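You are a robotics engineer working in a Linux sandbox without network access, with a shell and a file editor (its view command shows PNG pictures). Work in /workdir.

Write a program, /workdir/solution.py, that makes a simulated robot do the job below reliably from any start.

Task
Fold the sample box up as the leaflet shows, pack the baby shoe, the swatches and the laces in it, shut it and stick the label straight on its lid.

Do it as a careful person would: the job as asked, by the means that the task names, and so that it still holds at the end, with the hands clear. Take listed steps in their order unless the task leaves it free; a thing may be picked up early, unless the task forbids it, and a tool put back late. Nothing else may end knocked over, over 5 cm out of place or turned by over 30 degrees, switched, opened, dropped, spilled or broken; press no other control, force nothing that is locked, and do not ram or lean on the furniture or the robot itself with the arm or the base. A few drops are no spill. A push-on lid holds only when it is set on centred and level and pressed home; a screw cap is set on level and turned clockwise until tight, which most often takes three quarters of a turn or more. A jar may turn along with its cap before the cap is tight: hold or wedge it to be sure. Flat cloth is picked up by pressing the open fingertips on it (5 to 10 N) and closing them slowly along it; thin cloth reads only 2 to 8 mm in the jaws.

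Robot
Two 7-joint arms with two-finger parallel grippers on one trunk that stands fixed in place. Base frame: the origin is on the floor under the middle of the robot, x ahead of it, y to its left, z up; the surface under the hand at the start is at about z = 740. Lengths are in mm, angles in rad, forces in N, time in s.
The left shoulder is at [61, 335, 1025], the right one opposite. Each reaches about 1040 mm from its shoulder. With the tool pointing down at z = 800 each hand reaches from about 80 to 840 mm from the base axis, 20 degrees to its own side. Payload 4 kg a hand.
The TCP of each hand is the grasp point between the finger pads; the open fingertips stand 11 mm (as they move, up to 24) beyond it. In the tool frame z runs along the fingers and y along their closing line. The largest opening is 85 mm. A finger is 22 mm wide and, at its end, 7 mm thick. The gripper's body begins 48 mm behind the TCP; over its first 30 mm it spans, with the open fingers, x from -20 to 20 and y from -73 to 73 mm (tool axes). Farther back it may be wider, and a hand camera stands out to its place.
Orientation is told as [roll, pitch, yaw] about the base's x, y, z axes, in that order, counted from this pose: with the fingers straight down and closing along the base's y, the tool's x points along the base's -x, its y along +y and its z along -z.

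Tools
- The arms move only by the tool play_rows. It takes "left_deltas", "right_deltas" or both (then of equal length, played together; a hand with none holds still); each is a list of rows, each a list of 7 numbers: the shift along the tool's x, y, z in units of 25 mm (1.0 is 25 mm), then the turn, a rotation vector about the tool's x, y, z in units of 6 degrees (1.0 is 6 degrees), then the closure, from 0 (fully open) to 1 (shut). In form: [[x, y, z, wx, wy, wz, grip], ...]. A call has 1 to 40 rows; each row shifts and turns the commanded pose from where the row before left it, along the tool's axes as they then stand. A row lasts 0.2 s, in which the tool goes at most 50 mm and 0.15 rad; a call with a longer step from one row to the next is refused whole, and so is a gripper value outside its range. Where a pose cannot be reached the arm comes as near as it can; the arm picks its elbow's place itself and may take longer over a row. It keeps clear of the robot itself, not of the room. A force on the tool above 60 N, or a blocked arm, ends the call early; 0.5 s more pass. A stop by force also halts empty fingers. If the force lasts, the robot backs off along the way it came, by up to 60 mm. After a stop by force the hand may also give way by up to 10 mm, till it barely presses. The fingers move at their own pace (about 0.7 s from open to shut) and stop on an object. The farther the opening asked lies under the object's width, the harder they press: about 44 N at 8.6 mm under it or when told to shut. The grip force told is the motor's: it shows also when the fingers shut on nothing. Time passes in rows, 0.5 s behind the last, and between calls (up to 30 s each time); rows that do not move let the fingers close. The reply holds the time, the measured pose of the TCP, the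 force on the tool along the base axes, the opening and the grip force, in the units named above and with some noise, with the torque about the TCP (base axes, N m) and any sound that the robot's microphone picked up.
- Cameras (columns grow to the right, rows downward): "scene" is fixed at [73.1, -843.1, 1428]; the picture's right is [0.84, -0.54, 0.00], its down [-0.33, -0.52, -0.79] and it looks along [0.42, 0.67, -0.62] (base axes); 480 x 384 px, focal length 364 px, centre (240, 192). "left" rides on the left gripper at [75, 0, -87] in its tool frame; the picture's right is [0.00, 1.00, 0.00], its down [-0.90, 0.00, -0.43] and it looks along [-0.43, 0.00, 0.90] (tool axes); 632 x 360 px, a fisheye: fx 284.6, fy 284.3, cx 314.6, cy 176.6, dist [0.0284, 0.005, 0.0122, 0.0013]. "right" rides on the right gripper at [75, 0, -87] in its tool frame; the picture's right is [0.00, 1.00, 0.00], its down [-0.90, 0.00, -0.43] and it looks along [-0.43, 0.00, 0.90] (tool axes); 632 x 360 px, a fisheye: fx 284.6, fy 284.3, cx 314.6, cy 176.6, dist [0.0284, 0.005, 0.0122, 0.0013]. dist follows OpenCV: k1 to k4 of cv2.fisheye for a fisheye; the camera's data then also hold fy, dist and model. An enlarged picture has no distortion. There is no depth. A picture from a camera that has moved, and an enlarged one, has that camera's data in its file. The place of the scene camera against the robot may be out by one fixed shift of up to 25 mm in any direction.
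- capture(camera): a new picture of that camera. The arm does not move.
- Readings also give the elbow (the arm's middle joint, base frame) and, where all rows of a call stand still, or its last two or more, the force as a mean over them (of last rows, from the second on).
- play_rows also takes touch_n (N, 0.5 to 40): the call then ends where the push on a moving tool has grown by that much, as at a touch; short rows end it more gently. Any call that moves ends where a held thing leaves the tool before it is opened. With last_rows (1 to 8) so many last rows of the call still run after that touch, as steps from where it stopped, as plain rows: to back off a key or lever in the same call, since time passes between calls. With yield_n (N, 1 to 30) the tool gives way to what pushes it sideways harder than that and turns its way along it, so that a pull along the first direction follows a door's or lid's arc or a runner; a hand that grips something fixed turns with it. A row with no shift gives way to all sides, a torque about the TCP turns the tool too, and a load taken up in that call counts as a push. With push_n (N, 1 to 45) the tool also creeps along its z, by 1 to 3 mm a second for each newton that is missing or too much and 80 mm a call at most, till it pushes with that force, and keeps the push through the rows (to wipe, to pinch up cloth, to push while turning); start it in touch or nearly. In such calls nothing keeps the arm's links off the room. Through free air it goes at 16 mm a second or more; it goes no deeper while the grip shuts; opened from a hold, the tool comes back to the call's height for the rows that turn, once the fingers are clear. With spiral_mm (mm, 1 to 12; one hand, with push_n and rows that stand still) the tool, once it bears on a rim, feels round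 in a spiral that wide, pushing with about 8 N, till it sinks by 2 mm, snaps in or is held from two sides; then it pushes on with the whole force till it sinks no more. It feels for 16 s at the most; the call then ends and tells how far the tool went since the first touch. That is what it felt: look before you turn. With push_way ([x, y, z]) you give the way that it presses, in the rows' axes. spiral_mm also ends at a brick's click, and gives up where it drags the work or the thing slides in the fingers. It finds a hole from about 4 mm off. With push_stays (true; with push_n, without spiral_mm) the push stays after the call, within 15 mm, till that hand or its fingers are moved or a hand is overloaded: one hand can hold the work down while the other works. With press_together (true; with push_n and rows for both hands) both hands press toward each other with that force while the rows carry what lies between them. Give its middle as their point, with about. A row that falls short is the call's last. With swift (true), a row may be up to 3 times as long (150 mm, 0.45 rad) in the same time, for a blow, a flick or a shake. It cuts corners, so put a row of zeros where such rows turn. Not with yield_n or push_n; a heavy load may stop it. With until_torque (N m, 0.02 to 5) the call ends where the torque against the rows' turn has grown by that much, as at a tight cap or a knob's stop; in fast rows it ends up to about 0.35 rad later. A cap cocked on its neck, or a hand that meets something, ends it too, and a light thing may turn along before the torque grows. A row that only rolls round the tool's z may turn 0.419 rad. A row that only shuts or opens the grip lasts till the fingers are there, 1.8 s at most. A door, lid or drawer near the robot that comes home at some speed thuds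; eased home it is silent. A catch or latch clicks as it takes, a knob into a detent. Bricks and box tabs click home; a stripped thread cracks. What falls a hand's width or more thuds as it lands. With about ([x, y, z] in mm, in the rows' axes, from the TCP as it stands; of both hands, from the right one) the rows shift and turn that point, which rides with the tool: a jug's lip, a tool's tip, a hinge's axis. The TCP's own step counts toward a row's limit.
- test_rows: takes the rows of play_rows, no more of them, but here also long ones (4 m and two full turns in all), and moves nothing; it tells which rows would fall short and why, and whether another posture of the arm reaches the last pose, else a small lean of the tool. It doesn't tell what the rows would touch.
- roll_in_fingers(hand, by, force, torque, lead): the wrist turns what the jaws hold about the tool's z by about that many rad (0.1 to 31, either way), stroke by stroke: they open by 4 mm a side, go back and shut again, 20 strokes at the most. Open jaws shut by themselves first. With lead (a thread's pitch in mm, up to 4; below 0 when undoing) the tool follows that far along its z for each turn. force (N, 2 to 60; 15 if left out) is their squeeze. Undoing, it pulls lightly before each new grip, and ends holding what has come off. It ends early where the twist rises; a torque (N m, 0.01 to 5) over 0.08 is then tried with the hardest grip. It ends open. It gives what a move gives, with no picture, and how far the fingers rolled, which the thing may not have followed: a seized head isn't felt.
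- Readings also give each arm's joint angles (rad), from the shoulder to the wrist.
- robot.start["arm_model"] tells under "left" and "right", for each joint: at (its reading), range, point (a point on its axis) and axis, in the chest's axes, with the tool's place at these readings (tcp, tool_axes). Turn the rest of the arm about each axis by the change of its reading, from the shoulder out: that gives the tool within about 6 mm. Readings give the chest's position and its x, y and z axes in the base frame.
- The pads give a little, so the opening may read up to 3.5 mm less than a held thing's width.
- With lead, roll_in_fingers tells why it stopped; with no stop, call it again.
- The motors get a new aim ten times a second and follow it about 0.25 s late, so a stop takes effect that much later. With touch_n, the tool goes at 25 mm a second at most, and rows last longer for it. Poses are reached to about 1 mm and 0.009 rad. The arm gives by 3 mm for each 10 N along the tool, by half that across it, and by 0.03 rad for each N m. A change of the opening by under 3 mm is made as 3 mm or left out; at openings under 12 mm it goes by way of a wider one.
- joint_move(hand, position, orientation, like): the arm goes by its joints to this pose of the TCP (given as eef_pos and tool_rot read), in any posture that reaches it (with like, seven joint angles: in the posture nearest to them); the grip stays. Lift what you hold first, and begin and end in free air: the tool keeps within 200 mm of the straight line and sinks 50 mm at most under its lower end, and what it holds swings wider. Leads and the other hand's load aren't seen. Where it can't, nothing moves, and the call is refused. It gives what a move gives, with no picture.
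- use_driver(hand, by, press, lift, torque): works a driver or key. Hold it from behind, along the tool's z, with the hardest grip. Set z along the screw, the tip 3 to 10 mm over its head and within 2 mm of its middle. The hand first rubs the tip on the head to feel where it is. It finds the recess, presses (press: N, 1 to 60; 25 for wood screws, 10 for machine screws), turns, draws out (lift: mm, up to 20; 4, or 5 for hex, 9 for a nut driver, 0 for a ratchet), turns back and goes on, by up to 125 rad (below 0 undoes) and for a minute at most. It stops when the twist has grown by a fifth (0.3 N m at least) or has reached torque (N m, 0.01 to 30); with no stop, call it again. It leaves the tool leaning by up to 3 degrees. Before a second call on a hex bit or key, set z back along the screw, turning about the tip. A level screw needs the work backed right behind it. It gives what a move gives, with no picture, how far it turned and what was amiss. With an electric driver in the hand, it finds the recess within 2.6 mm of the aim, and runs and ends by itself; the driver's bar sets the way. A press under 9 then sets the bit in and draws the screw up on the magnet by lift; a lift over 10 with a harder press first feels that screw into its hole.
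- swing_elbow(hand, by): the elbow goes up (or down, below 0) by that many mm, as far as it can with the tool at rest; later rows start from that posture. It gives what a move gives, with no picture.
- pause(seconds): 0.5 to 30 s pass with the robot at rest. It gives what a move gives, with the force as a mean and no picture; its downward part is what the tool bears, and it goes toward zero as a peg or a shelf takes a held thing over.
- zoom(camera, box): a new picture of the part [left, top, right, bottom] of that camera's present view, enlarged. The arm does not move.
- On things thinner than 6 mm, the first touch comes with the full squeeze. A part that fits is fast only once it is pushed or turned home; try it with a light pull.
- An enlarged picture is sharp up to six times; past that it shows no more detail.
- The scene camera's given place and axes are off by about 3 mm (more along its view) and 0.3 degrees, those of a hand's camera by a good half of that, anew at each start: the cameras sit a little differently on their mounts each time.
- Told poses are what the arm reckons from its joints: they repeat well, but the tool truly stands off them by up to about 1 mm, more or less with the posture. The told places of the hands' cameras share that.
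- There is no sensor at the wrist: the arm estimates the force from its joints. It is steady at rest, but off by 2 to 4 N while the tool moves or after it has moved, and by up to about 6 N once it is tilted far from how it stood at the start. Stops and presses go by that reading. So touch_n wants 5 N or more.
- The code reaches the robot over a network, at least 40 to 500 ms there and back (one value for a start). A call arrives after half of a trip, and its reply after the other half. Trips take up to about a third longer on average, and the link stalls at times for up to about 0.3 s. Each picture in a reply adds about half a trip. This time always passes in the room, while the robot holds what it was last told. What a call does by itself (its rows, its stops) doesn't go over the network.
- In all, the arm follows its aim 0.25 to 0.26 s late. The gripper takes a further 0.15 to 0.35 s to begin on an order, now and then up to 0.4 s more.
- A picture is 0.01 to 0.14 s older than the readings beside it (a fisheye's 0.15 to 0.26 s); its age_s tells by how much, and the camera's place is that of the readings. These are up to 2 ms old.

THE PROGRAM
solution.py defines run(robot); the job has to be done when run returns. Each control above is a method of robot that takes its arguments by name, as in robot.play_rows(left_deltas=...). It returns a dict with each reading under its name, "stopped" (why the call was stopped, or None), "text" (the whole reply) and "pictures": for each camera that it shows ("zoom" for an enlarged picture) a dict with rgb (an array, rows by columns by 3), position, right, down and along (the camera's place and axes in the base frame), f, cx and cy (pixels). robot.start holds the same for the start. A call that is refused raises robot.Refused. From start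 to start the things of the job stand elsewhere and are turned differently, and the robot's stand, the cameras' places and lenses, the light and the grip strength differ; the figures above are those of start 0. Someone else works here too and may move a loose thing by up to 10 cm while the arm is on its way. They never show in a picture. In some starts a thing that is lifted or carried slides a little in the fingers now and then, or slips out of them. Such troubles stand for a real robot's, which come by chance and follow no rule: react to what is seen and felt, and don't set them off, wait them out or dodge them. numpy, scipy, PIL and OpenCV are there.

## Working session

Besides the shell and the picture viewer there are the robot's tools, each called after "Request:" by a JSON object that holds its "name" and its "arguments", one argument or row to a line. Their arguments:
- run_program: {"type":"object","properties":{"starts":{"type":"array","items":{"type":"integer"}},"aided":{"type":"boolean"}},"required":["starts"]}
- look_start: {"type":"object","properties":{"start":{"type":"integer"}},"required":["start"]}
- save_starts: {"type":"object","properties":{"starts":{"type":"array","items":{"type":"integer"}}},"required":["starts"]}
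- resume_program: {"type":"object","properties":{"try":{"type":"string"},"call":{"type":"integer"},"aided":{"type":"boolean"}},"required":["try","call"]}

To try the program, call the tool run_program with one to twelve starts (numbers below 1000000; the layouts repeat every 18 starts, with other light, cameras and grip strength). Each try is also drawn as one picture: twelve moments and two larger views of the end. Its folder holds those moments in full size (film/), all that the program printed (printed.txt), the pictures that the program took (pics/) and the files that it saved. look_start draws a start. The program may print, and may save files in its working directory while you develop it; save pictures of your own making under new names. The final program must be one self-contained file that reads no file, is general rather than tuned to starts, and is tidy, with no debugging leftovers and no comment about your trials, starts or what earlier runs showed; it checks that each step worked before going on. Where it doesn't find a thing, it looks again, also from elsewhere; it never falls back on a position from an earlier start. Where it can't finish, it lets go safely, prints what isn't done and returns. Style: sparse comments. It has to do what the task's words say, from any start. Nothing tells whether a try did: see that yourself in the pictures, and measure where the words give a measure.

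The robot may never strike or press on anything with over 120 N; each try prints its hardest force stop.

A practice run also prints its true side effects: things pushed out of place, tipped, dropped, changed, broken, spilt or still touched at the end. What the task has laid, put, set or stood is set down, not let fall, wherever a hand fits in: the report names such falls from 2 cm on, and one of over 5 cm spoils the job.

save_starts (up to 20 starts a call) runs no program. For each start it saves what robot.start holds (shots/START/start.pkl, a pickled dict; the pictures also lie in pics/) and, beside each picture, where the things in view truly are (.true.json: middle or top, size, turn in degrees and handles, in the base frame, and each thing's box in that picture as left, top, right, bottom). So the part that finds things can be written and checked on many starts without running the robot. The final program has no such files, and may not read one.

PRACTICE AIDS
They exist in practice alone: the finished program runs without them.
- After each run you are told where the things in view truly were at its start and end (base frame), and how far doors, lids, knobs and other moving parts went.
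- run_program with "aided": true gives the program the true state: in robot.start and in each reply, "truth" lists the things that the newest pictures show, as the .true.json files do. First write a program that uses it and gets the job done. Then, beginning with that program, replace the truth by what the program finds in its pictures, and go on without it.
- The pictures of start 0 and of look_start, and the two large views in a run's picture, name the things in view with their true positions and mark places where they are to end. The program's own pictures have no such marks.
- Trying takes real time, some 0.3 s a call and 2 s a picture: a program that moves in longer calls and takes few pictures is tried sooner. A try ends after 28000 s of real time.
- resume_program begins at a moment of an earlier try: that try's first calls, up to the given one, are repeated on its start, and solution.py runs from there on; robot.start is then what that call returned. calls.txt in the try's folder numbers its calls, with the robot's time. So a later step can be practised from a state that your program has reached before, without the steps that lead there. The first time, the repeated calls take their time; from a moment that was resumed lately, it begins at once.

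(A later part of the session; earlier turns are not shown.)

```bash
cd /workdir; cat src/e_pack.py src/f_label.py; cat src/z_dbg.py; cat dev/build.sh dev/sum.sh dev/mk.sh; ls runs | tail -30
```

```text
# ---------------------------------------------------------------- packing
# For each thing: the hand, the grip's place along the thing and its height, the opening, and the widths of a good grip.
PICKS = {'baby shoe': (R, -18, 18, 70, (22, 54)), 'swatches': (R, 0, 3, 85, (60, 72)), 'laces': (L, 0, 3, 85, (68, 81))}
# Where each thing goes in the tray: u, the level that it rests on, the hand's yaw and its lean along u.
BERTHS = {'baby shoe': (25, CARD, 90, -14), 'swatches': (-30, CARD, 0, 0), 'laces': (-27, CARD + HEIGHT['swatches'], 0, 0)}
BOX = [(rect(-66, 66, -95, 95), 72), (rect(60, 160, -145, 145), 230)]
WALLS = [(rect(-200, -63, -200, 200), 70), (rect(63, 200, -200, 200), 70), (rect(90, 200, -200, 200), 230),
         (rect(-200, 200, 85, 200), 71), (rect(-200, 200, -200, -85), 71)]


def lane(B, h, yaw, gap):
    return B.pose(h, -20, 250, 140, yaw, gap=gap)


def beside(B, h, q):
    """The pose q, moved out to the lane where the way to it leads past the open lid."""
    u, v, _ = B.local(q[:3])
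    return shifted(q, h * B.M[:, 1] * max(0, 250 - h * v) * (u > 40))


def clearance(q, solids):
    """The least room between a hand, on its way in to q, and solids (frame, outline, height)."""
    half = q[6] / 2
    body = [(a * x, b * y, -s) for a in (-1, 1) for b in (-1, 0, 1)
            for s, x, y in ((0, 11, half + 7), (20, 11, half + 15), (51, 15, half + 32), (90, 20, 75), (140, 32, 32), (220, 32, 32))]
    body += [(x, y, -s) for x in (-58, 58, 92) for y in (-20, 20) for s in (96, 139)]
    points = q[:3] + np.concatenate([V(*body) - (0, 0, d) for d in (0, 25, 50, 75)]) @ tool_axes(q).T
    room = []
    for F, outline, height in solids:
        p = F.local(points)
        room.append(np.maximum(np.maximum(outline.min(0) - p[:, :2], p[:, :2] - outline.max(0)).max(1), p[:, 2] - height).min())
    return min(room)


def pick_pose(F, name, gap, solids, usual):
    """The grip on a thing that best keeps the hand off the solids, how far it leans toward its camera, and its room."""
    h, along, w, _, _ = PICKS[name]
    shoe, options = name == 'baby shoe', []
    for flip in (0, 180):
        yaw = h * 140 + wrap(F.yaw + flip + (0 if shoe else 90) - h * 140)
        for a in (0, -12, 12, -24, 24, -36):
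            for b in (0, -10, 10, -20, 20) if shoe else (0,):
                q = V(*F.at(along, 0, w + 11 * abs(cs(a)[1])), yaw, *(rz(yaw) @ V(-a, b, 0))[:2], gap)
                room, arm = clearance(q, solids), min(reach(h, backed(q, d)) for d in (0, 75))
                cost = (np.interp(room, (-40, 5, 15), (300, 12, 0)) + np.interp(arm, (150, 255, 280, 680, 800), (300, 10, 0, 0, 300))
                        + 0.3 * abs(a) + 0.7 * abs(b) + 0.04 * abs(yaw - usual) + 3 * max(0, abs(h * yaw - 145) - 155))
                options.append((cost, q, a, room))
    note('grip', *min(options, key=lambda o: o[0])[1:])
    return min(options, key=lambda o: o[0])[1:]


def crowded(B, F, name):
    return pick_pose(F, name, PICKS[name][3], [(B, *part) for part in BOX], 0)[2] < 2


def pick(A, table, B, name, inside):
    """Grips a thing on the table or in the tray; gives which way it points, the grip's lean and its height, or None."""
    (h, _, _, gap, (narrowest, widest)), (u, level, yaw, _) = PICKS[name], BERTHS[name]
    if inside:
        F, solids, gap = B.moved(u, 0, 90, level), [(B, *wall) for wall in WALLS], gap - 20 * (name == 'baby shoe')
    else:
        F, solids = table.things[name], [(B, *part) for part in BOX]
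        solids += [(G, OUTLINE[k], HEIGHT[k]) for k, G in table.things.items() if k != name]
    q, lean, room = pick_pose(F, name, gap, solids, h * (yaw + 60))
    if not inside:
        A.move(h, lane(B, h, 60, 60), beside(B, h, at_least(backed(q, 85), 140)))
    for _ in range(5):
        A.travel({h: backed(q, 85)}, 140)
        G = spot(A.look(h), name, F, table.within)
        if G is None and inside:
            return None
        if G is None:
            A.move(h, raised(A.aim[h], 130))
            G = spot(A.look(h), name, F, table.within) or table.seek(A, name)
        same, F = F.near(G, 12, 12, 180), G
        q, lean, room = pick_pose(F, name, gap, solids, A.aim[h][3])
        if not inside:
            table.things[name] = F
        if room < -5 if inside else not same and crowded(B, F, name):
            return None
        if same:
            break
    A.move(h, backed(q, 75), backed(q, 45), speed=20)
    A.move(h, q, speed=12, touch_n=14)
    if A.pose(h)[2] < q[2] + 5:
        A.move(h, shifted(q, gap=narrowest - 2), wait=4)
        if narrowest < A.width(h) < widest:
            A.jaws(h, 0)
            log(A, 'gripped', [h])
            return np.sign(cs(q[3]) @ cs(F.yaw)), lean, A.aim[h][2] - F.o[2]
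    log(A, 'missed', [h])
    A.jaws(h, gap)
    A.move(h, backed(A.aim[h], 85), speed=25)
    return None


def level_way(a, b):
    """Poses from a to b along which the lean turns with the hand, so that what it holds stays level."""
    spin = b[3] - a[3]
    return [turned(a, spin * t) * (1 - t) + turned(b, spin * (t - 1)) * t for t in np.linspace(0, 1, 2 + int(abs(spin) / 45))[1:]]


def stow(A, B, name, toe, lean, w, inside):
    """Carries the held thing low over the wall and sets it down in the tray; False where it was lost or met the rim."""
    (h, along, *_), (u, level, yaw, lu) = PICKS[name], BERTHS[name]
    shoe, grip = name == 'baby shoe', A.aim[h]
    w += 3 if shoe else 12 * abs(cs(lean)[1])
    P = lambda d, gap=0.0, v=0: B.pose(h, u + d * cs(lu)[1], v + along * toe, level + w + d, yaw, lu, -lean * shoe, gap)
    over = 92 - level
    if inside:
        way = [raised(grip, 12), P(16)]
    else:
        up = at_least(backed(grip, 60), 92 + w)
        out = beside(B, h, up)
        way = [backed(grip, 60), up, out, *level_way(out, P(over, 0, 250)), P(over)]
    if not A.move(h, *way, speed=32):
        return False
    A.move(h, *map(P, (14, 11, 8, 5, 2, -1)), speed=15, touch_n=10)
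    log(A, 'set', [h], B)
    if not A.holds(h):
        A.move(h, P(120), speed=20)
        return False
    if A.pose(h)[2] > P(24)[2]:
        A.move(h, P(over + 15), speed=20)
        A.move(h, *way[-2::-1], speed=32)
        A.let_go(h)
        return False
    A.jaws(h, min(85, A.width(h) + 9))
    A.move(h, P(120, A.aim[h][6]), speed=20)
    return True


def pack(A, table, B, name):
    """Packs a thing till a look into the tray shows it there; one that fell in is taken up and set down properly."""
    h, areas, fell = PICKS[name][0], [], False
    colour, w, least = {'baby shoe': ('red', 25, 1000), 'swatches': ('pale', 20, 300), 'laces': ('blue', 30, 250)}[name]
    for _ in range(12):
        A.unwind()
        A.travel({-h: lane(B, -h, 0, 60)}, 140)
        up = at_least(A.aim[h], 140)
        if np.linalg.norm((up[:3] - B.o)[:2]) > 90:
            A.move(h, up, beside(B, h, up), lane(B, h, 0, 60))
        B, view = find_box(A, h, B, TRAY)
        areas.append(9 * 38 * 53 * share(view, colour, B, [(u, v, w) for u in range(-51, 61, 3) for v in range(-78, 79, 3)]))
        log(A, 'in tray %s %d' % (name, areas[-1]), [], B)
        inside = areas[-1] > areas[0] + least
        if inside and not fell:
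            table.things.pop(name)
            return B
        W = table.packing_place(B) if not inside and crowded(B, table.things[name], name) else B
        if not B.near(W, 12, 5):
            A.move(h, lane(B, h, 0, 60))
            hold_wall(A, B, -h)
            B = slide_box(A, B, W, -h)
            continue
        try:
            grip = pick(A, table, B, name, inside)
            fell = grip is not None and not stow(A, B, name, *grip, inside)
        except Bump:
            fell = A.holds(h)
            A.let_go(h)
    raise Trouble('the %s cannot be got into the box' % name)


# ---------------------------------------------------------------- shutting
HINGE = V(64, 0, 69.7)


def lid_axes(bend):
    """Along the lid from its hinge, and out of its inner face; the lid stands upright at 0."""
    c, s = cs(bend)
    return V(-s, 0, c), V(-c, 0, -s)


def top_grip(B, h, bend, gap, v=-40.0):
    """Jaws across the tuck flap, on the other hand's half."""
    u, _, w = HINGE + 140 * lid_axes(bend)[0]
    return B.pose(h, u, v, w, 270, 0, 24, gap)


def wing_grip(B, s, bend, out, ahead, gap):
    """Jaws across the lid from its side; `out` and `ahead` place the front fingertip from the wing's crease."""
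    (e, n), v = lid_axes(bend), V(0, 1, 0)
    c, sn = cs(68)
    return B.grip(s, HINGE + (82 + out) * v + 92 * e + (ahead - gap / 2) * n, c * e + sn * v, c * v - sn * e, gap, 270)


def fold_wing(A, B, s, rest):
    """One hand holds the lid upright while the hand s folds its wing flat on it and keeps hold of both."""
    ahead = B.M @ V(12, 0, 0)
    A.go({-s: [B.pose(-s, -20, 150, 300, 200, 0, 24, 75), shifted(top_grip(B, -s, rest, 75, 115), ahead)],
          s: [B.pose(s, -20, 220, 200, 200, 0, 40, 44), wing_grip(B, s, 0, 100, 0, 44)]})
    for lean in (rest, rest + 22, rest - 22):
        A.move(-s, shifted(top_grip(B, -s, lean, 75), ahead), speed=25)
        if A.shut(-s, top_grip(B, -s, lean, 0)):
            break
        A.jaws(-s, 75)
        A.move(-s, shifted(top_grip(B, -s, lean, 75, 115), ahead))
    else:
        raise Trouble('the lid cannot be got hold of')
    A.move(-s, *(raised(top_grip(B, -s, a, 0), -3) for a in span(lean, 0, 10)), speed=15)
    A.bear(-s, 12)
    log(A, 'upright', [-s], B)
    for _ in range(3):
        A.move(s, wing_grip(B, s, 0, 85, -26, 44), wing_grip(B, s, 0, 36, -24, 44), speed=25)
        A.move(s, *(wing_grip(B, s, 0, *p, 44) for p in ((36, 0), (28, 18), (14, 29), (0, 33), (-13, 30), (-23, 23))), speed=12)
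        A.move(s, wing_grip(B, s, 0, -22, 12, 22), wing_grip(B, s, 0, -20, 1, 0), speed=6, wait=6)
        log(A, 'wing flat', [s, -s], B)
        if 4.3 < A.width(s) < 12:
            A.jaws(-s, 30)
            A.move(-s, raised(top_grip(B, -s, 0, 30, -10), 65), speed=25)
            return
        A.move(s, wing_grip(B, s, 0, -20, 22, 44), wait=2)
        A.move(s, wing_grip(B, s, 0, 85, 22, 44), speed=15)
    raise Trouble('the %s wing does not fold' % NAME[s])


def tuck_pose(B, bend, fold, deeper):
    """The right fingertip on the outside of the tuck flap."""
    e, (d, inward) = lid_axes(bend)[0], lid_axes(bend + fold)
    lean = -np.interp(bend + fold, (100, 170, 200), (0, 14, 30))
    off = 1.4 + 10 * abs(inward @ lid_axes(90 - lean)[0]) - deeper
    return B.pose(R, *(HINGE + (0, -35, 0) + 123.7 * e + 34 * d - off * inward), 180, lean, 8)


def on_lid(B, bend, above=0.0):
    return B.pose(R, *(HINGE + 100 * lid_axes(bend)[0] + (0, 0, 1.6 + 10 * abs(cs(bend)[0]) + above)), 180, 0, 8)


def tuck_in(A, B):
    """The left hand lowers the lid while the right steers the tuck flap inside the front wall and then takes over."""
    hold = lambda a, gap=0: raised(wing_grip(B, L, a, -20, 1 + gap / 2, gap), -3)
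    F, bends = B.moved(5, 0), np.linspace(28, 66, 8)
    A.go({L: [hold(a) for a in (0, 14, 28)], R: [raised(tuck_pose(B, 28, 0, -15), 70)]}, 30)
    A.move(R, tuck_pose(B, 28, 0, -12))
    for folded, fold in ((0, 106), (106, 118), (118, 130)):
        A.move(R, *(tuck_pose(F, 28, f, f / 25) for f in span(folded, fold, 14)), speed=12)
        log(A, 'tuck', [L, R], B)
        ways = {L: [hold(a) for a in bends], R: [tuck_pose(F, a, fold, 5) for a in bends]}
        A.go(ways, 8, abreast=True)
        log(A, 'lid 66', [L, R], B)
        if A.pose(L)[2] < A.aim[L][2] + 4:
            break
        A.go({h: way[::-1] for h, way in ways.items()}, 12, abreast=True)
    else:
        raise Trouble('the tuck flap does not go in')
    off = tuck_pose(F, 66, 105, -18)
    A.move(R, off, raised(off, 55), on_lid(B, 66, 25), on_lid(B, 66, -3), speed=20)
    A.move(L, hold(66, 12), wait=2)
    A.move(L, *(wing_grip(B, L, 66, *p) for p in ((-14, 12, 30), (-4, 16, 36), (16, 16, 36))),
           raised(wing_grip(B, L, 66, 40, 16, 36), 30), raised(wing_grip(B, L, 66, 75, 16, 36), 50), speed=8)
    log(A, 'left away', [L, R], B)


def side_view(B):
    return B.pose(R, -20, 170, 110, 270, 15, 45, 85)


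def shut_box(A, B):
    A.unwind()
    fold_wing(A, B, R, -24)
    A.move(L, B.pose(L, 64, 220, 250, 270, 0, 40, 44))
    A.move(R, wing_grip(B, R, 0, -20, 22, 44), wait=2)
    A.move(R, wing_grip(B, R, 0, 70, 22, 44), speed=15)
    A.move(R, B.pose(R, -20, 200, 200, 120, 0, 30, 60))
    B, _ = find_box(A, R, B, TRAY)
    fold_wing(A, B, L, -12)
    tuck_in(A, B)
    A.move(R, on_lid(B, 75), on_lid(B, 83), speed=6)
    for deep in (4, 8, 11):
        A.move(R, on_lid(B, 90, -deep), speed=6, wait=4)
        log(A, 'shut', [R], B)
        A.move(R, on_lid(B, 90, 25), speed=5)
        A.go({R: [on_lid(B, 90, 100)], L: [aside(L, 240, 18)]})
        B, _ = find_box(A, R, B, SHUT)
        A.travel({R: side_view(B)}, 160)
        ajar = share(A.look(R)[0], 'card', B, [(u, 82, w) for u in range(-55, -19, 5) for w in (78, 81, 84)])
        log(A, 'ajar %.2f' % ajar, [], B)
        if ajar < 0.3:
            return B
        A.travel({R: on_lid(B, 90, 60)}, 200)
    raise Trouble('the lid does not stay shut')


# ---------------------------------------------------------------- the label
# How far past its place the hand holds the label, how high over the lid, and how steeply.
LAYING = [(12, 110, 0), (12, 72, 21), (9, 50, 21), (6, 36, 21), (3.5, 26, 21)]


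def label_place(B):
    """Right of the lid's middle, as the leaflet shows it."""
    return B.moved(2, -20)


def label_grip(G, psi, du, dv, w, slope=0.0, roll=0.0, gap=0.0):
    """Jaws across the label's near left corner, coming in from `psi` degrees left of straight ahead."""
    M = turn((roll, slope, 0), 1)
    c, s = cs(psi)
    return G.grip(L, V(du - 31 - 11 * s, 38 + dv, w), M @ V(-c, s, 0), M @ V(s, c, 0), gap, 220)


def laying(S, psi, past, w, slope):
    return label_grip(S, psi, past, -past, LID + w, slope, slope)


def label_angle(G):
    return next((psi for psi in range(80, 25, -5) if reach(L, label_grip(G, psi, 0, 0, 75)) < 660), 25)


def watch_pose(B):
    return B.pose(R, 0, 110, 160, 90, 10, 25, 60)


def fetch_label(A, table, B):
    """Peels the label off its feeder by the corner that overhangs; gives the angle of the grip."""
    G = table.things['label']
    for _ in range(4):
        A.travel({L: G.pose(L, -18, 0, 160, 180, gap=60)}, 170)
        views = A.look(L)
        F = spot(views, 'label', G, table.within) or table.seek(A, 'label')
        same, G = G.near(F, 25, 10), F
        if same:
            break
    table.things['label'] = G = fit_edges(views, G, ON_FEEDER, 5)[0]
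    psi = label_angle(G)
    P = lambda d=0.0, gap=0.0: label_grip(G, psi, 0, 0, 75.2 + d, gap=gap)
    peeled = lambda d: label_grip(G, psi, 0, -d * d / 100, 75.2 + d, 0, math.degrees(math.asin(d / 45)))
    A.go({L: [backed(P(90, 18), 50), backed(P(0, 18), 50)], R: [watch_pose(B)]})
    A.settle(L)
    A.move(L, P(0, 18), speed=15)
    A.shut(L, P())
    log(A, 'pinch %d' % psi, [L], G)
    slack = A.force(L)[2]
    A.move(L, *map(peeled, (4, 8, 12, 16)), speed=1.5, wait=2)
    log(A, 'peeled', [L], G)
    if slack - A.force(L)[2] > 4:
        A.move(L, *map(peeled, (20, 25, 30)), speed=1.5, wait=2)
    A.move(L, P(40), P(110), speed=10)
    log(A, 'up', [L], G)
    return psi


def lay_label(A, B, psi):
    """Lays the label's far part on the lid and steers it to its place; False where the hand holds none."""
    # While its corner is held up, the label shows a little beyond the place where it will lie.
    S, T = label_place(B).moved(3.6, 0), label_place(B).moved(1.5, 0, 3.1)
    for p, speed in zip(LAYING, (30, 20, 6, 6, 6)):
        A.move(L, laying(T, psi, *p), speed=speed)
    for _ in range(4):
        view, = A.look(R)
        F = spot_shape(view, S, LAID, 45, 0.25)
        log(A, 'laid', [L], S)
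        if F is None or S.near(F, 4, 1.4):
            break
        T = Frame(*(S.o + rz(S.yaw - F.yaw) @ (T.o - F.o))[:2], T.yaw + S.yaw - F.yaw)
        A.move(L, *(laying(T, psi, *p) for p in LAYING[1:]), speed=8)
    return share(view, 'card', S, [(u, v, LID) for u in range(-30, 31, 5) for v in range(-35, 21, 5)]) < 0.7


def stick_label(A, table, B):
    for _ in range(3):
        A.unwind()
        A.travel({R: watch_pose(B)}, 160)
        psi = fetch_label(A, table, B)
        if lay_label(A, B, psi):
            break
        A.move(L, at_least(A.aim[L], 180))
        A.let_go(L)
    else:
        raise Trouble('the label does not come off its feeder')
    S = label_place(B)
    q = S.pose(R, 22, 22, LID + 2.5, 90, 0, 15)
    A.move(R, raised(q, 30), raised(q, 10))
    A.press(R, q, 15)
    A.move(L, raised(A.aim[L], 3, 10), wait=2)
    A.move(L, backed(A.aim[L], 20), speed=3)
    A.move(L, backed(A.aim[L], 60), at_least(backed(A.aim[L], 80), 190), aside(L, 240, 18))
    A.move(R, raised(q, 30))
    B, view = find_box(A, R, B, SHUT)
    S = spot_shape(view, S, ON_LID, 30) or S
    dabs = [S.pose(R, u, -v, LID, 90, gap=40) for v in (-38, -13, 13, 38) for u in (14, 0, -14)]
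    A.move(R, raised(dabs[0], 30))
    A.move(R, *(p for q in dabs for p in (raised(q, 5), *[pushing(R, q, (0, 0, -12))] * 2, raised(q, 5))), speed=10)
    B, view = find_box(A, R, B, SHUT)
    F = spot_shape(view, label_place(B), ON_LID, 30)
    note('label', F, B)
    if F is None or not label_place(B).near(F, 15, 5):
        raise Trouble('the label is not straight in its place')


# ---------------------------------------------------------------- the job
def run(robot):
    A, table = Arms(robot), Table()
    left = ['folding the box', *('packing the ' + name for name in PICKS), 'shutting the box', 'labelling it']
    try:
        B = fold_box(A, table)
        left.pop(0)
        for name in PICKS:
            B = pack(A, table, B, name)
            left.pop(0)
        B = shut_box(A, B)
        left.pop(0)
        stick_label(A, table, B)
        left.pop(0)
        A.move(R, aside(R, 90, 60))
    except Exception as why:
        print('Stopped: %s. Not done: %s.' % (why, ', '.join(left) or 'nothing'))
        try:
            A.let_go(L, R)
        except (Trouble, robot.Refused) as why:
            print('The hands could not be drawn back: %s.' % why)


SHORT = {'front wall': 'F', 'back wall': 'B', 'lid': 'Lid', 'tuck flap': 'T', 'left front ear': 'LFe', 'left back ear': 'LBe',
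         'right front ear': 'RFe', 'right back ear': 'RBe', 'left outer wall': 'LO', 'left wall top': 'LT', 'left inner wall': 'LI',
         'right outer wall': 'RO', 'right wall top': 'RT', 'right inner wall': 'RI', 'left lid wing': 'LW', 'right lid wing': 'RW'}
SEEN, TRUE, PEND, CALLS = {}, {}, [], [0]


def out(s):
    with open('log.txt', 'a') as f:
        f.write(s + '\n')


def seen(r):
    TRUE.update({t['name']: t for t in r.get('truth', [])})
    return r


def fmt(x):
    if isinstance(x, Frame):
        return '(%.1f,%.1f,%.1f)' % (*x.o[:2], x.yaw)
    if isinstance(x, np.ndarray):
        return str(np.round(x, 1).tolist())
    return '%.2f' % x if isinstance(x, float) else str(x)


def true_of(name):
    t = TRUE.get({'blank': 'sample box', 'boot': 'football boot'}.get(name, name))
    return t and 'T(%d,%d,%d)' % (*t['centre'][:2], wrap(t['yaw'] + (0 if name == 'laces' else 90)))


def note(*a):
    name = a[1] if a[0] == 'spot' else a[0]
    name = 'blank' if name.startswith('shape') else name
    out('   ' + ' '.join(map(fmt, a)) + ' ' + (true_of(name) or ''))


def trace(A):
    seen(A.last)
    for ln in A.last['text'].split('\n'):
        if ln and not ln.startswith(('t:', 'left_', 'right_', 'chest', 'left joints', 'right joints', 'stops so', 'hardest')):
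            out(' !! t%.0f %s' % (A.last['t'], ln[:200]))


def log(A, tag='', hands=(), B=None):
    T = {t['name']: t for t in A.last.get('truth', [])}
    s = '%s t%.0f' % (tag, A.last['t'])
    for h in hands:
        p, f = A.pose(h)[:3], A.force(h)
        d = A.aim[h][:3] - p
        if B is not None:
            p, f, d = B.local(p), f @ B.M, d @ B.M
        s += ' %s[%.1f %.1f %.1f] d[%.0f %.0f %.0f] f[%.0f %.0f %.0f]' % (NAME[h][0], *p, *d, *f)
        s += ' e%d j%d,%d,%d|%d,%d,%d' % (A.slant(h), *np.degrees(A.read(h, 'joint angles'))[[0, 1, 2, 4, 5, 6]])
        if A.width(h) > 1:
            s += ' w%.1f' % A.width(h)
    if 'sample box' in T and B is not None:
        b = T['sample box']
        s += ' box%.0f,%.0f,%.0f/%d' % (*B.local(b['centre'])[:2], wrap(b['yaw'] + 90 - B.yaw), b['tilt'])
    for k, v in SHORT.items():
        if 'sample box ' + k in T:
            a = T['sample box ' + k]['now']
            if abs(a - SEEN.get(k, 0)) > 1.9:
                s += ' %s%.0f' % (v, a)
                SEEN[k] = a
    out(s)


def resumed(robot, yl, yr):
    """Arms for a resumed try, with the hands' yaws near yl and yr."""
    pics = robot.start.setdefault('pictures', {})
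    for h in NAME:
        if NAME[h] not in pics:
            pics[NAME[h]] = robot.capture(camera=NAME[h])['pictures'][NAME[h]]
    A = Arms(robot)
    A.cast = dict.fromkeys(NAME, np.ones(3))
    for h, yaw in ((L, yl), (R, yr)):
        A.aim[h][3] = yaw
        A.settle(h)
    return A
#!/bin/bash
cd /workdir; cat src/[a-f]_*.py src/z_dbg.py "$@" > solution.py; python3 -m py_compile solution.py
#!/bin/bash
# usage: sum.sh NNN  -> compact summary of a batch
python3 - "$1" <<'PY'
import sys,glob,re
for d in sorted(glob.glob('/workdir/runs/%s_start*'%sys.argv[1]),key=lambda d:int(d.split('start')[1])):
    n=int(d.split('start')[1]); P=open(d+'/printed.txt').read().strip()
    try: L=open(d+'/log.txt').read().split('\n')
    except OSError: print(n,P); continue
    g=lambda p:[l for l in L if l.strip().startswith(p)]
    f=lambda l:[list(map(float,x.split(','))) for x in re.findall(r'\(([-\d.,]+)\)',l)]
    s='%d(%d)'%(n,n%18)
    for k,want in (('survey',1),('push',3),('pinched',1),('lid t',1),('hem',2),('pressed',2),('outside',2),('gripped',3),('missed',0),('wing flat',2),('tuck',1),('shut',1),('pinch ',1),('laid',1),('elbow',None)):
        if want is not None and len(g(k))!=want: s+=' %s*%d'%(k,len(g(k)))
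    s+=' set'+str([float(re.search(r'\[\S+ \S+ (\S+)\]',l).group(1)) for l in g('set')])
    s+=' clk'+''.join(l.split()[3] for l in g('outside'))+' out'+str([float(l.split()[1]) for l in g('outside')]).replace('0.0','0')
    s+=' ajar'+','.join(l.split()[1] for l in g('ajar'))
    if g('label') and len(f(g('label')[0]))>1:
        F,B=f(g('label')[0])[:2]; i=max(k for k,l in enumerate(L) if l.startswith('laid')); la=f(L[i-1])[0]
        import math; c,sn=math.cos(math.radians(B[2])),math.sin(math.radians(B[2])); dx,dy=F[0]-B[0],F[1]-B[1]
        s+=' label(%.0f,%.0f,%.1f) laid%.1f'%(c*dx+sn*dy,-sn*dx+c*dy,F[2]-B[2],la[2]-B[2])
    ev=[l for l in L if l.startswith(' !!') and 'click' not in l and 'as was asked' not in l]
    k=[i for i,l in enumerate(L) if l.startswith('in tray')]; k=k[0] if k else len(L)
    ev=[l for i,l in enumerate(L) if l in ev and not('left the tool' in l and i<k and any(x.startswith(('down','pressed','loose')) for x in L[max(0,i-3):i]))]
    print(s,P[:200]); 
    for l in ev[:5]: print('     ',re.sub('; the commanded.*|approached as far as the arm can|\(1 is at the shoulder\)','',l)[:150])
PY
#!/bin/bash
# mk.sh file 'A=..' : build with substitutions
cd /workdir; f=$1; shift; cp $f tmp/t.py; for s in "$@"; do sed -i "s/\b${s%%=*}\b/${s#*=}/g" tmp/t.py; done; dev/build.sh tmp/t.py
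088_start452
089_start500
089_start501
089_start502
089_start503
089_start504
089_start505
089_start506
089_start507
089_start508
089_start509
089_start510
089_start511
090_start506
091_start506
092_start506
093_start506
094_start506
095_start512
095_start513
095_start514
095_start515
095_start516
095_start517
095_start524
095_start527
095_start528
095_start529
095_start542
095_start546
```

```bash
cd /workdir; cat runs/095_start516/printed.txt | cut -c1-220 | head -90; head -70 runs/095_start516/calls.txt | cut -c1-160
```

```text
Stopped: the right side does not lock. Not done: folding the box, packing the baby shoe, packing the swatches, packing the laces, shutting the box, labelling it.
1 7.8 s play_rows
2 9.0 s pause
3 9.1 s capture
4 9.4 s capture
5 15.1 s play_rows
6 16.3 s pause
7 16.4 s capture
8 16.8 s capture
9 24.0 s play_rows
10 25.1 s pause
11 25.3 s capture
12 25.6 s capture
13 27.2 s play_rows
14 28.6 s play_rows
15 29.8 s pause
16 30.0 s capture
17 31.4 s play_rows
18 33.4 s play_rows
19 36.9 s play_rows
20 39.6 s pause
21 40.8 s play_rows
22 42.0 s pause
23 42.1 s capture
24 44.3 s play_rows
25 45.6 s play_rows
26 47.0 s play_rows
27 50.7 s play_rows
28 56.3 s play_rows
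29 58.0 s play_rows
30 59.8 s play_rows
31 63.7 s play_rows
32 74.4 s pause
33 77.0 s play_rows
34 79.3 s play_rows
35 81.7 s play_rows
36 84.4 s pause
37 86.6 s play_rows
38 87.9 s play_rows
39 89.0 s play_rows
40 90.0 s play_rows
41 90.9 s play_rows
42 92.6 s play_rows
43 93.8 s play_rows
44 97.0 s play_rows
45 98.2 s pause
46 98.4 s capture
47 99.5 s play_rows
48 100.5 s play_rows
49 101.5 s play_rows
50 108.0 s play_rows
51 109.9 s play_rows
52 116.0 s play_rows
53 117.8 s play_rows
54 121.3 s play_rows
55 122.6 s play_rows
56 123.6 s play_rows
57 125.1 s play_rows
58 126.1 s play_rows
59 127.0 s play_rows
60 128.9 s play_rows
61 130.0 s pause
62 130.2 s capture
63 133.6 s play_rows
64 137.1 s play_rows
65 137.9 s play_rows
66 138.8 s play_rows
67 139.6 s play_rows
68 142.3 s play_rows
69 144.3 s play_rows
70 145.5 s pause
```

```bash
cd /workdir; cut -c1-230 runs/095_start516/log.txt | head -60; echo; for n in 512 513 514 515 517 524 527 528 529 542 546; do echo $n; grep -E '^(carried|held|wall held|upright)' runs/095_start$n/log.txt | tail -n +4 | sed -E 's/ e-?[0-9]+ j[-0-9,|]+//g' | cut -c1-200; done
```

```text
   spot blank 0.83 (535.0,60.0,9.0) T(532,60,9)
   spot blank 0.82 (535.0,55.0,9.0) T(532,60,9)
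   spot baby shoe 0.98 (624.0,-239.0,84.0) T(626,-255,80)
   spot swatches 1.03 (331.6,-172.3,-110.0) T(333,-173,-107)
   spot laces 0.81 (340.6,397.7,158.0) T(340,398,-23)
   spot boot 0.86 (488.0,-399.0,6.0) T(483,-408,-180)
   spot label 0.94 (624.0,323.0,-4.0) T(623,323,-4)
   survey 6 276.00 (532.1,59.6,8.8) [0.6, 1.1, 4.1, 0.0, -0.2, -0.1] [1.0, -0.2, 1.0, -0.2, -0.1, 0.1] 
   place -11.81 460.00 -10.00 0 
   blank (530.4,59.0,9.2) 30 121 97 T(532,60,9)
front at 0 t30 box2,1,-0/0
push -2.9 t33 r[-135.1 -31.1 0.4] d[7 -1 0] f[-10 1 2] e34 j38,45,-8|9,38,46 l[10.3 -24.7 5.1] d[-11 3 -17] f[4 -0 23] e73 j3,55,-19|-19,43,-9 box2,1,-0/0
peeled t37 r[-80.5 -30.7 63.5] d[1 -1 -1] f[-3 -1 2] e36 j34,43,-10|8,51,51 box2,1,-0/0 F80
front at 39 t42 box2,1,-0/0 F42
pinched 64 t47 r[-81.8 -49.5 40.5] d[-1 -0 -0] f[1 1 1] e-60 j64,38,20|30,8,18 w2.8 box2,1,-0/0 F63
lid t60 r[-95.5 -49.8 335.0] d[-1 -0 -0] f[1 -2 0] e4 j84,0,2|54,65,-17 w2.8 l[220.0 61.9 190.2] d[0 0 1] f[0 -0 -8] e38 j-9,80,-12|-72,97,-165 w3.2 box-3,1,0/22 F20
carried t64 r[-58.7 -38.7 170.2] d[-1 -1 -1] f[-2 1 2] e-31 j36,42,14|-20,91,70 w4.1 l[152.5 72.1 321.8] d[-2 -0 0] f[4 -2 -9] e50 j-13,52,-15|-67,87,-96 w3.2 box-18,12,1/25 F139 B24 Lid3 RFe-4
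carried t77 r[-64.0 -49.7 114.4] d[0 -0 -0] f[-1 -1 -3] e-41 j52,28,19|-12,49,63 w3.2 l[111.2 62.7 243.9] d[-1 -1 -0] f[3 2 -5] e68 j-16,53,-18|-68,76,-56 w3.2 box-1,0,0/2 F93 B70 RFe-1
carried t79 r[-70.8 -50.1 45.0] d[-1 0 -1] f[-0 -2 4] e-50 j59,32,20|-10,23,56 w3.2 l[18.2 61.5 174.1] d[-0 1 -1] f[4 1 -4] e101 j-22,56,-22|-76,64,0 w3.2 box0,0,0/1 F81 B103
carried t82 r[-74.3 -49.4 44.1] d[-0 -1 -1] f[-0 -1 4] e-63 j65,32,24|-8,18,52 w3.2 l[-2.5 62.1 161.6] d[0 -0 -6] f[-1 4 5] e100 j-22,58,-21|-75,64,-3 w4.3 box0,1,0/0 F77 B128 Lid-24
carried t87 r[-57.7 -50.0 44.8] d[1 -0 -1] f[-2 1 3] e-32 j41,40,12|-16,52,70 w3.2 l[138.9 62.7 152.0] d[-1 -1 -1] f[4 -1 -3] e54 j-12,68,-13|-66,82,-80 w3.2 box-3,0,1/0 F101 B84 Lid-34
carried t88 r[-63.7 -49.9 45.5] d[-0 -0 -1] f[-1 -1 4] e-38 j48,35,15|-14,38,64 w3.2 l[107.2 62.0 171.1] d[0 0 1] f[1 -1 -8] e67 j-15,61,-16|-68,75,-56 w3.2 box-1,0,0/0 F91 B86 Lid-18
   spot shape 0.7 0.81 (458.6,-10.8,0.0) T(459,-10,0)
box t98 box0,1,-0/0 B91 Lid-27
ear t108 r[-46.6 -46.3 13.5] d[-0 0 1] f[3 -0 1] e163 j-10,53,-43|13,29,147 box0,1,-0/0 F78 B109 Lid-56 RFe170
ear t116 r[40.8 -59.4 20.5] d[6 13 -6] f[-16 -30 24] e127 j-4,45,-30|25,-1,140 box-19,47,-13/0 B94 Lid-42 RFe94 RBe9 LW6 RW-78
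held t127 l[73.9 60.3 173.5] d[-0 2 -13] f[0 1 16] e81 j-18,59,-19|-69,71,-35 w3.6 box-12,2,-2/0 B87 Lid-6 RBe1 LW2
   spot shape 1.1 0.72 (435.6,-10.1,1.0) T(447,-9,-2)
box t130 box11,1,-3/0 RW-42
pushed back t137 r[-51.1 -0.1 7.3] d[2 0 1] f[-5 -2 2] e110 j17,44,-31|33,26,110 l[96.7 58.6 170.4] d[1 1 -10] f[-3 3 10] e82 j-18,60,-19|-70,71,-35 w4.1 box27,-1,-1/2 F92 B104 Lid-23 LW-0
   spot shape 0.7 0.72 (480.3,-12.9,-0.9) T(481,-12,0)
box t146 box1,1,1/0 B130 Lid-55
behind 0.00 1.00 t146 box1,1,1/0
push -5.6 t150 r[-0.5 -235.0 0.3] d[-0 4 -1] f[0 -7 4] e105 j-8,44,-29|37,35,132 l[49.7 64.6 152.0] d[1 0 -5] f[-2 1 2] e81 j-17,62,-18|-69,70,-33 w3.2 box18,5,-1/0 B135 Lid-53 RBe-1 LW2
peeled t154 r[0.5 -173.7 62.6] d[-2 1 -4] f[0 -3 10] e110 j-4,39,-35|31,46,131 box19,7,-2/0 LBe-2 RT9 RI76
hem t158 r[0.7 -184.6 41.9] d[-1 -2 -1] f[2 2 3] e186 j-35,52,-52|24,31,155 w2.8 box22,2,-0/0 RI54
let go t163 r[-0.1 -157.3 142.4] d[0 -1 -1] f[1 -0 -0] e122 j-15,33,-46|21,52,141 w40.0 box22,2,-0/0 RO31 RT5 RI35
astride t168 r[29.4 -97.5 86.5] d[-1 4 -3] f[2 -11 10] e252 j-42,68,-67|33,20,148 w68.0 box24,8,-0/0 RBe-58 RO62 RT9 RI56 RW-90
 !! t171 stopped in row 13 (right hand): the held thing left the tool; the commanded pose is now the measured one
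level t172 r[35.5 -92.6 62.3] d[-8 10 -12] f[2 -24 29] e73 j8,34,-20|35,11,118 w65.2 box24,17,-1/0 Lid-57 LBe-7 RBe-55 RO57 RT7 RI71
 !! t174 stopped in row 3 (right hand): the held thing left the tool; the commanded pose is now the measured one
 !! t175 stopped in row 3 (right hand): the held thing left the tool; the commanded pose is now the measured one
 !! t176 stopped in row 1 (right hand): the held thing left the tool; the commanded pose is now the measured one
down t177 r[42.7 -97.4 64.4] d[-15 10 -26] f[7 -25 50] e31 j27,33,-5|41,18,107 w64.4 box27,20,-0/0 RT5 RI78
outside 1.00 clicks 0 t189 box26,6,1/0 B138 Lid-55 RI47 RW-56
astride t194 r[29.3 -99.1 86.7] d[-1 5 -3] f[0 -12 10] e254 j-42,68,-67|30,21,151 w65.9 box28,11,1/0 RT8 RI67 RW-90
 !! t198 stopped in row 13 (right hand): the held thing left the tool; the commanded pose is now the measured one
level t199 r[33.9 -89.5 59.5] d[-6 7 -9] f[3 -18 22] e67 j10,34,-18|32,11,121 w72.0 box28,16,-0/0 B140 Lid-57 RI74
down t201 r[37.4 -94.4 61.7] d[-9 7 -23] f[1 -23 45] e24 j29,33,-2|37,16,112 w72.0 box28,16,-0/0 LBe-10 RBe-57 RT4 RI78 RW-128
outside 1.00 clicks 0 t212 box26,5,1/0 B137 Lid-54 LBe-4 RI47 RW-71
astride t218 r[30.1 -99.6 86.5] d[-2 6 -3] f[1 -14 10] e254 j-42,68,-67|32,20,150 w66.4 box28,10,1/0 RT9 RI67 RW-90
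 !! t221 stopped in row 13 (right hand): the held thing left the tool; the commanded pose is now the measured one
level t222 r[34.7 -89.3 58.7] d[-7 7 -9] f[4 -17 22] e68 j10,34,-19|33,11,120 w70.4 box29,17,-0/0 B140 Lid-57 RT6 RI75 RW-118
 !! t224 stopped in row 3 (right hand): the held thing left the tool; the commanded pose is now the measured one
 !! t225 stopped in row 3 (right hand): the held thing left the tool; the commanded pose is now the measured one
 !! t227 stopped in row 1 (right hand): the held thing left the tool; the commanded pose is now the measured one
 !! t229 stopped in row 1 (right hand): the held thing left the tool; the commanded pose is now the measured one
 !! t231 stopped in row 1 (right hand): the held thing left the tool; the commanded pose is now the measured one
 !! t232 stopped in row 1 (right hand): the held thing left the tool; the commanded pose is now the measured one
 !! t234 stopped in row 1 (right hand): the held thing left the tool; the commanded pose is now the measured one

512
carried t84 r[-74.7 -48.7 44.9] d[0 -1 -2] f[-3 3 2] w2.8 l[-2.6 59.5 161.9] d[1 2 -6] f[5 1 8] w3.6 box-1,0,0/0 F77 B131 Lid-30 RBe-2
carried t89 r[-57.9 -48.9 45.1] d[1 -1 -1] f[-5 1 3] w3.2 l[139.2 62.2 152.8] d[-2 -0 -1] f[7 2 -2] w3.2 box-3,1,1/0 F101 B84 Lid-34 RO2 RI3
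carried t91 r[-64.5 -49.1 46.2] d[1 -1 -2] f[-2 1 1] w3.2 l[107.4 60.8 172.2] d[0 1 -1] f[6 0 -2] w3.2 box-1,0,1/0 F90 B86 Lid-17
held t129 l[74.5 61.0 177.7] d[-1 1 -12] f[6 5 16] w3.2 box-2,1,0/0 F84 Lid-10 RBe96
wall held t191 r[-9.8 -90.0 47.4] d[-0 -0 -10] f[-6 -3 20] w9.6 l[75.4 58.1 176.9] d[-0 3 -11] f[6 -1 16] w3.2 box-1,-1,0/0 F88
upright t436 l[65.7 -40.3 205.9] d[-2 0 -7] f[2 1 10] w2.8 box-9,-2,-0/0 Lid-7 T6
upright t477 r[66.5 39.3 210.2] d[-2 1 -7] f[-1 1 10] w2.8 box3,-2,0/0 Lid-2 T2
513
carried t82 r[-75.2 -49.7 44.3] d[1 -0 -1] f[-2 1 4] w2.7 l[-3.2 60.7 160.9] d[1 1 -5] f[3 -4 6] w3.1 box-1,1,0/0 F76 B133 Lid-33
carried t87 r[-58.1 -50.1 44.8] d[2 0 -1] f[-3 1 5] w3.1 l[138.9 63.2 152.5] d[-1 -1 -1] f[5 -2 4] w3.1 box-4,2,1/0 F101 B85 Lid-37
carried t88 r[-65.6 -50.2 45.4] d[2 0 -1] f[-2 1 5] w3.1 l[108.0 62.4 172.1] d[-0 -0 -0] f[3 -2 4] w3.1 box-3,1,1/0 F91 Lid-18
held t125 l[74.9 61.5 179.1] d[-1 0 -8] f[2 -2 15] w3.1 box-2,2,1/0 F84 B92 Lid-10 RBe96
wall held t183 r[-9.8 -89.8 47.7] d[-0 -0 -8] f[-3 -2 18] w9.8 l[74.8 59.1 178.5] d[0 2 -8] f[2 -7 14] w3.1 box-2,-0,-0/0 F88
upright t424 l[66.8 -39.3 207.1] d[-3 -1 -7] f[2 1 11] w2.7 box4,-2,-0/0 Lid-1
upright t467 r[65.1 39.3 209.3] d[-1 1 -6] f[1 -2 10] w2.7 box3,-1,0/0 Lid-1 T1
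514
carried t76 r[-75.2 -50.0 44.4] d[1 0 -1] f[-1 -4 2] w2.9 l[-2.9 62.8 160.8] d[1 -1 -5] f[2 1 7] w3.2 box-1,-0,0/0 F76 B134 Lid-34
carried t82 r[-57.9 -50.3 45.3] d[1 0 -2] f[-5 -3 1] w3.2 l[138.5 63.0 154.1] d[-1 -1 -3] f[7 -1 1] w3.2 box-2,-1,0/0 F100 B87 Lid-38
carried t83 r[-64.6 -50.2 46.0] d[1 0 -2] f[-1 -3 2] w2.9 l[106.9 61.3 173.4] d[1 1 -2] f[4 -1 -0] w2.9 box-1,-1,0/0 F90 Lid-20
held t116 l[73.5 62.1 180.0] d[0 -0 -12] f[3 -2 18] w3.2 box-2,-1,-0/0 F84 Lid-9 RBe96
wall held t171 r[-9.7 -90.6 46.2] d[-0 1 -8] f[-5 -8 19] w9.6 l[75.3 62.3 179.9] d[-1 3 -11] f[2 -9 17] w3.2 box-2,-1,-0/0 F88
upright t401 l[65.7 -39.2 207.8] d[-2 -1 -8] f[3 -0 11] w2.9 box10,-0,0/0 B91 Lid2 T-3
upright t439 r[66.2 39.6 210.0] d[-2 0 -6] f[-1 -1 10] w2.9 box8,1,-0/0 Lid1 T-2
515
carried t89 r[-74.6 -49.6 43.6] d[0 -0 -0] f[-0 1 2] w2.8 l[-2.7 62.3 160.6] d[1 -0 -5] f[-1 1 8] w3.2 box-1,-0,0/0 F76 B133 Lid-33 RO0
carried t94 r[-58.6 -49.8 44.2] d[2 -0 -0] f[-4 2 3] w3.2 l[138.5 63.4 153.1] d[-1 -1 -2] f[1 1 1] w3.2 box-3,-1,1/0 F101 B85 Lid-36
carried t96 r[-65.2 -50.4 45.0] d[1 0 -1] f[-1 -1 4] w3.2 l[107.3 61.9 172.4] d[0 0 -1] f[0 1 -0] w2.8 box-2,-1,0/0 F91 Lid-18
held t134 l[75.2 62.9 179.1] d[-1 -1 -13] f[0 4 16] w3.2 box-3,0,0/0 F84 B92 Lid-10 RBe96
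wall held t201 r[-10.2 -91.5 48.5] d[0 1 -11] f[-4 -4 20] w9.6 l[75.8 61.0 179.1] d[-1 2 -13] f[-0 1 16] w3.2 box-1,-2,0/0 F88
upright t467 l[67.3 -39.1 208.8] d[-3 -1 -9] f[-0 2 11] w2.8 box8,1,-0/0 Lid0
upright t510 r[66.5 39.7 209.5] d[-3 0 -7] f[2 3 10] w2.8 box3,-1,-0/0 Lid-1 T1
517
carried t80 r[-74.8 -49.9 45.2] d[0 -0 -2] f[-3 -3 6] w2.8 l[-2.2 63.1 161.7] d[0 -1 -6] f[-1 5 8] w4.1 box-1,0,0/0 F76 B129 Lid-27
carried t85 r[-56.8 -50.4 45.8] d[0 0 -2] f[-5 -0 8] w3.2 l[139.9 62.8 152.7] d[-2 -1 -1] f[2 1 2] w3.2 box-2,-1,0/0 F101 B84 Lid-34
carried t86 r[-64.0 -50.3 46.5] d[0 0 -2] f[-4 -1 7] w3.2 l[108.2 61.9 171.3] d[-1 0 0] f[0 -0 -1] w3.2 box-2,-1,0/0 F92 Lid-17
held t122 l[74.2 62.1 177.6] d[-0 -0 -12] f[0 5 16] w3.2 box-3,0,-1/0 F84 B92 Lid-10 RBe96
wall held t178 r[-11.3 -92.3 46.5] d[1 2 -7] f[-4 -4 17] w9.7 l[74.4 60.7 177.0] d[0 2 -11] f[-0 -4 16] w3.2 box-2,-3,1/0 F88
upright t406 l[66.4 -39.3 205.1] d[-2 -1 -9] f[2 -0 10] w2.8 box-10,2,-0/0 B91 Lid-7 T7
upright t446 r[65.5 38.9 209.4] d[-2 1 -6] f[0 2 9] w2.8 box0,-2,-1/0 Lid-2 T1
524
carried t86 r[-74.8 -50.0 44.0] d[0 -0 -1] f[-2 -1 -1] w3.2 l[-2.2 61.4 160.8] d[0 1 -5] f[-1 1 12] w3.2 box-1,1,1/0 F76 B132 Lid-32
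carried t92 r[-57.0 -50.7 44.2] d[1 1 -0] f[-3 -1 0] w3.2 l[139.3 62.0 152.7] d[-2 -0 -1] f[2 1 6] w3.2 box-2,1,1/0 F100 B86 Lid-36
carried t93 r[-63.2 -49.9 45.0] d[-1 -0 -1] f[-1 0 0] w2.8 l[107.4 61.2 172.1] d[0 1 -0] f[-2 -0 4] w2.8 box0,1,0/0 F90 B88 Lid-19
held t129 l[74.7 60.5 179.1] d[-1 1 -8] f[-0 2 19] w3.2 box-1,1,0/0 F84 B92 Lid-9 RBe96
wall held t192 r[-10.5 -90.4 46.0] d[0 0 -9] f[-5 -4 17] w9.7 l[74.3 59.9 178.8] d[0 3 -8] f[-1 -4 16] w3.2 box-2,-0,0/0 F88
upright t439 l[65.6 -39.4 208.4] d[-2 -1 -8] f[1 -0 11] w2.8 box6,1,-0/0 B91 Lid0
upright t481 r[66.9 39.7 208.6] d[-3 0 -8] f[1 0 11] w2.8 box4,-0,-1/0 Lid-1 T0
527
carried t84 r[-74.9 -50.3 44.9] d[1 0 -2] f[-3 -3 3] w3.0 l[-2.6 63.8 162.9] d[1 -2 -7] f[-2 6 12] w5.7 box-1,1,0/0 F77 B122 Lid-17
carried t89 r[-58.0 -50.0 45.4] d[1 -0 -2] f[-3 -1 6] w2.7 l[138.6 63.9 154.1] d[-1 -2 -3] f[0 1 0] w4.2 box-3,1,0/0 F102 B80 Lid-28
carried t90 r[-64.2 -49.5 46.2] d[0 -0 -2] f[-2 -3 3] w3.0 l[107.3 63.1 172.4] d[0 -1 -1] f[0 -1 -2] w3.0 box-1,1,0/1 F92 B85 Lid-16
held t127 l[74.3 62.2 176.3] d[-1 -0 -12] f[-1 3 17] w3.0 box-2,0,-0/0 F84 B92 Lid-9 RBe96
wall held t192 r[-11.0 -91.4 47.6] d[1 1 -8] f[-5 -7 21] w9.5 l[76.4 60.9 176.0] d[-1 2 -12] f[-3 -1 20] w3.0 box-2,-2,0/0 F88 RI96
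upright t442 l[65.4 -40.3 205.8] d[-1 0 -7] f[-1 1 11] w2.7 box-8,1,-0/0 B91 Lid-6 T6
upright t483 r[67.1 39.3 209.6] d[-3 1 -9] f[1 -1 11] w2.7 box4,-2,0/0 Lid-2 T1
528
carried t100 r[-75.2 -48.4 45.0] d[1 -2 -2] f[-1 3 3] w3.2 l[-1.3 61.8 161.2] d[-1 0 -5] f[1 -2 8] w3.6 box-1,1,0/0 F76 B131 Lid-31
carried t106 r[-58.6 -49.5 45.5] d[2 -0 -2] f[-4 1 4] w3.2 l[138.9 62.7 152.9] d[-1 -1 -1] f[3 -0 -1] w3.2 box-4,0,1/0 F101 B83 Lid-33
carried t108 r[-64.8 -49.7 46.5] d[1 -0 -2] f[-1 2 4] w3.2 l[108.0 61.4 172.3] d[-0 1 -1] f[1 -2 -4] w3.2 box-2,0,0/0 F92 Lid-16
held t150 l[74.6 62.3 178.0] d[-1 -0 -12] f[3 1 18] w3.2 box-2,1,-0/0 F85 B92 Lid-10 RBe96
wall held t224 r[-10.0 -90.2 48.1] d[-0 0 -11] f[-7 -5 20] w9.6 l[74.6 59.8 177.4] d[0 3 -12] f[2 -3 18] w3.2 box-1,-1,0/0 F88
upright t538 l[66.8 -39.5 207.9] d[-3 -1 -7] f[0 1 10] w2.8 box-5,1,0/0 B91 Lid-5 T5
upright t584 r[66.1 39.6 210.5] d[-2 0 -8] f[1 -1 10] w2.8 box3,-2,1/0 Lid-2 T2
529
carried t76 r[-75.4 -50.7 44.4] d[1 1 -1] f[-4 -3 5] w3.1 l[-0.5 64.7 160.8] d[-2 -3 -5] f[1 7 6] w3.6 box-1,-3,0/0 F76 B127 Lid-26
carried t81 r[-57.9 -50.6 44.9] d[1 1 -1] f[-8 0 5] w2.9 l[139.2 63.0 152.4] d[-2 -1 -1] f[-1 2 2] w3.1 box-2,-3,0/0 F101 B82 Lid-32
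carried t82 r[-64.1 -50.5 45.7] d[0 1 -1] f[-4 -0 5] w3.1 l[107.6 62.3 173.2] d[0 -0 -2] f[-2 2 1] w3.1 box-1,-4,-1/1 F92 B85 Lid-17
held t116 l[72.9 61.4 175.8] d[1 1 -11] f[-0 5 18] w3.1 box-5,-5,-0/0 F85 B91 Lid-8 RBe95
wall held t171 r[-11.2 -92.0 46.8] d[1 2 -9] f[-8 -3 19] w9.6 l[75.9 66.7 175.5] d[0 3 -10] f[-2 -3 18] w3.1 box0,-2,1/0 F88
upright t536 l[66.3 -40.3 204.8] d[-2 0 -6] f[-0 -1 10] w2.9 box-9,-2,0/0 B91 Lid-7 T6
upright t575 r[66.8 39.4 209.5] d[-3 1 -8] f[-1 -1 10] w2.9 box2,-1,-0/0 Lid-2
542
carried t78 r[-74.6 -50.8 45.8] d[0 1 -3] f[-1 -1 3] w3.1 l[-1.7 63.5 160.8] d[-0 -1 -5] f[2 3 8] w3.6 box-0,-2,0/0 F76 B132 Lid-31
carried t83 r[-57.4 -50.3 46.5] d[1 0 -3] f[-4 -1 4] w3.1 l[138.9 63.9 153.7] d[-1 -2 -2] f[3 1 3] w3.1 box-2,-2,0/0 F100 B86 Lid-37
carried t84 r[-64.1 -50.8 47.1] d[0 1 -3] f[-1 -3 1] w2.8 l[107.2 62.5 172.5] d[0 -0 -1] f[4 1 -0] w2.8 box-0,-3,0/0 F90 B89 Lid-20
held t116 l[75.0 64.3 178.7] d[-1 -2 -10] f[2 6 17] w3.1 box-3,-1,-1/0 F84 B92 Lid-10 RBe95
wall held t173 r[-12.1 -91.6 47.6] d[2 2 -10] f[-6 -4 20] w9.5 l[74.4 64.1 178.3] d[-1 1 -10] f[0 -1 16] w3.1 box-3,-2,0/0 F88
upright t390 l[65.4 -40.5 207.5] d[-1 1 -6] f[2 2 10] w2.8 box5,0,-0/0 B91 Lid-0
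upright t427 r[67.0 39.3 209.6] d[-3 1 -8] f[1 -1 9] w2.8 box3,-1,-0/0 Lid-2 T2
546
carried t85 r[-75.4 -48.9 45.7] d[1 -1 -3] f[-2 0 2] w3.3 l[-2.7 61.6 163.5] d[1 0 -7] f[-2 -0 13] w5.3 box-2,2,0/0 F77 B123 Lid-18
carried t90 r[-58.2 -50.4 46.1] d[2 0 -2] f[-4 0 6] w3.3 l[138.8 62.5 152.9] d[-1 -0 -2] f[3 0 3] w4.0 box-4,1,1/0 F101 B79 Lid-28
carried t92 r[-64.4 -50.6 46.9] d[0 1 -3] f[-2 -0 4] w3.3 l[108.1 60.6 173.7] d[-0 1 -2] f[1 -3 1] w3.3 box-2,0,1/2 F93 B82 Lid-14
held t127 l[74.0 60.9 176.4] d[-0 1 -12] f[1 1 18] w3.3 box-4,1,0/0 F85 B90 Lid-8 RBe96
wall held t186 r[-10.8 -90.3 47.5] d[1 0 -8] f[-5 -5 18] w9.7 l[77.6 58.7 176.0] d[-1 2 -12] f[-2 -3 20] w3.3 box-0,-1,-0/0 F88
upright t418 l[66.1 -39.9 206.1] d[-2 -0 -7] f[2 1 10] w2.9 box-6,0,-0/0 B91 Lid-6 T5
upright t458 r[66.1 41.0 210.0] d[-2 -1 -9] f[1 -4 11] w2.9 box2,-1,-0/0 Lid-2 T2
```

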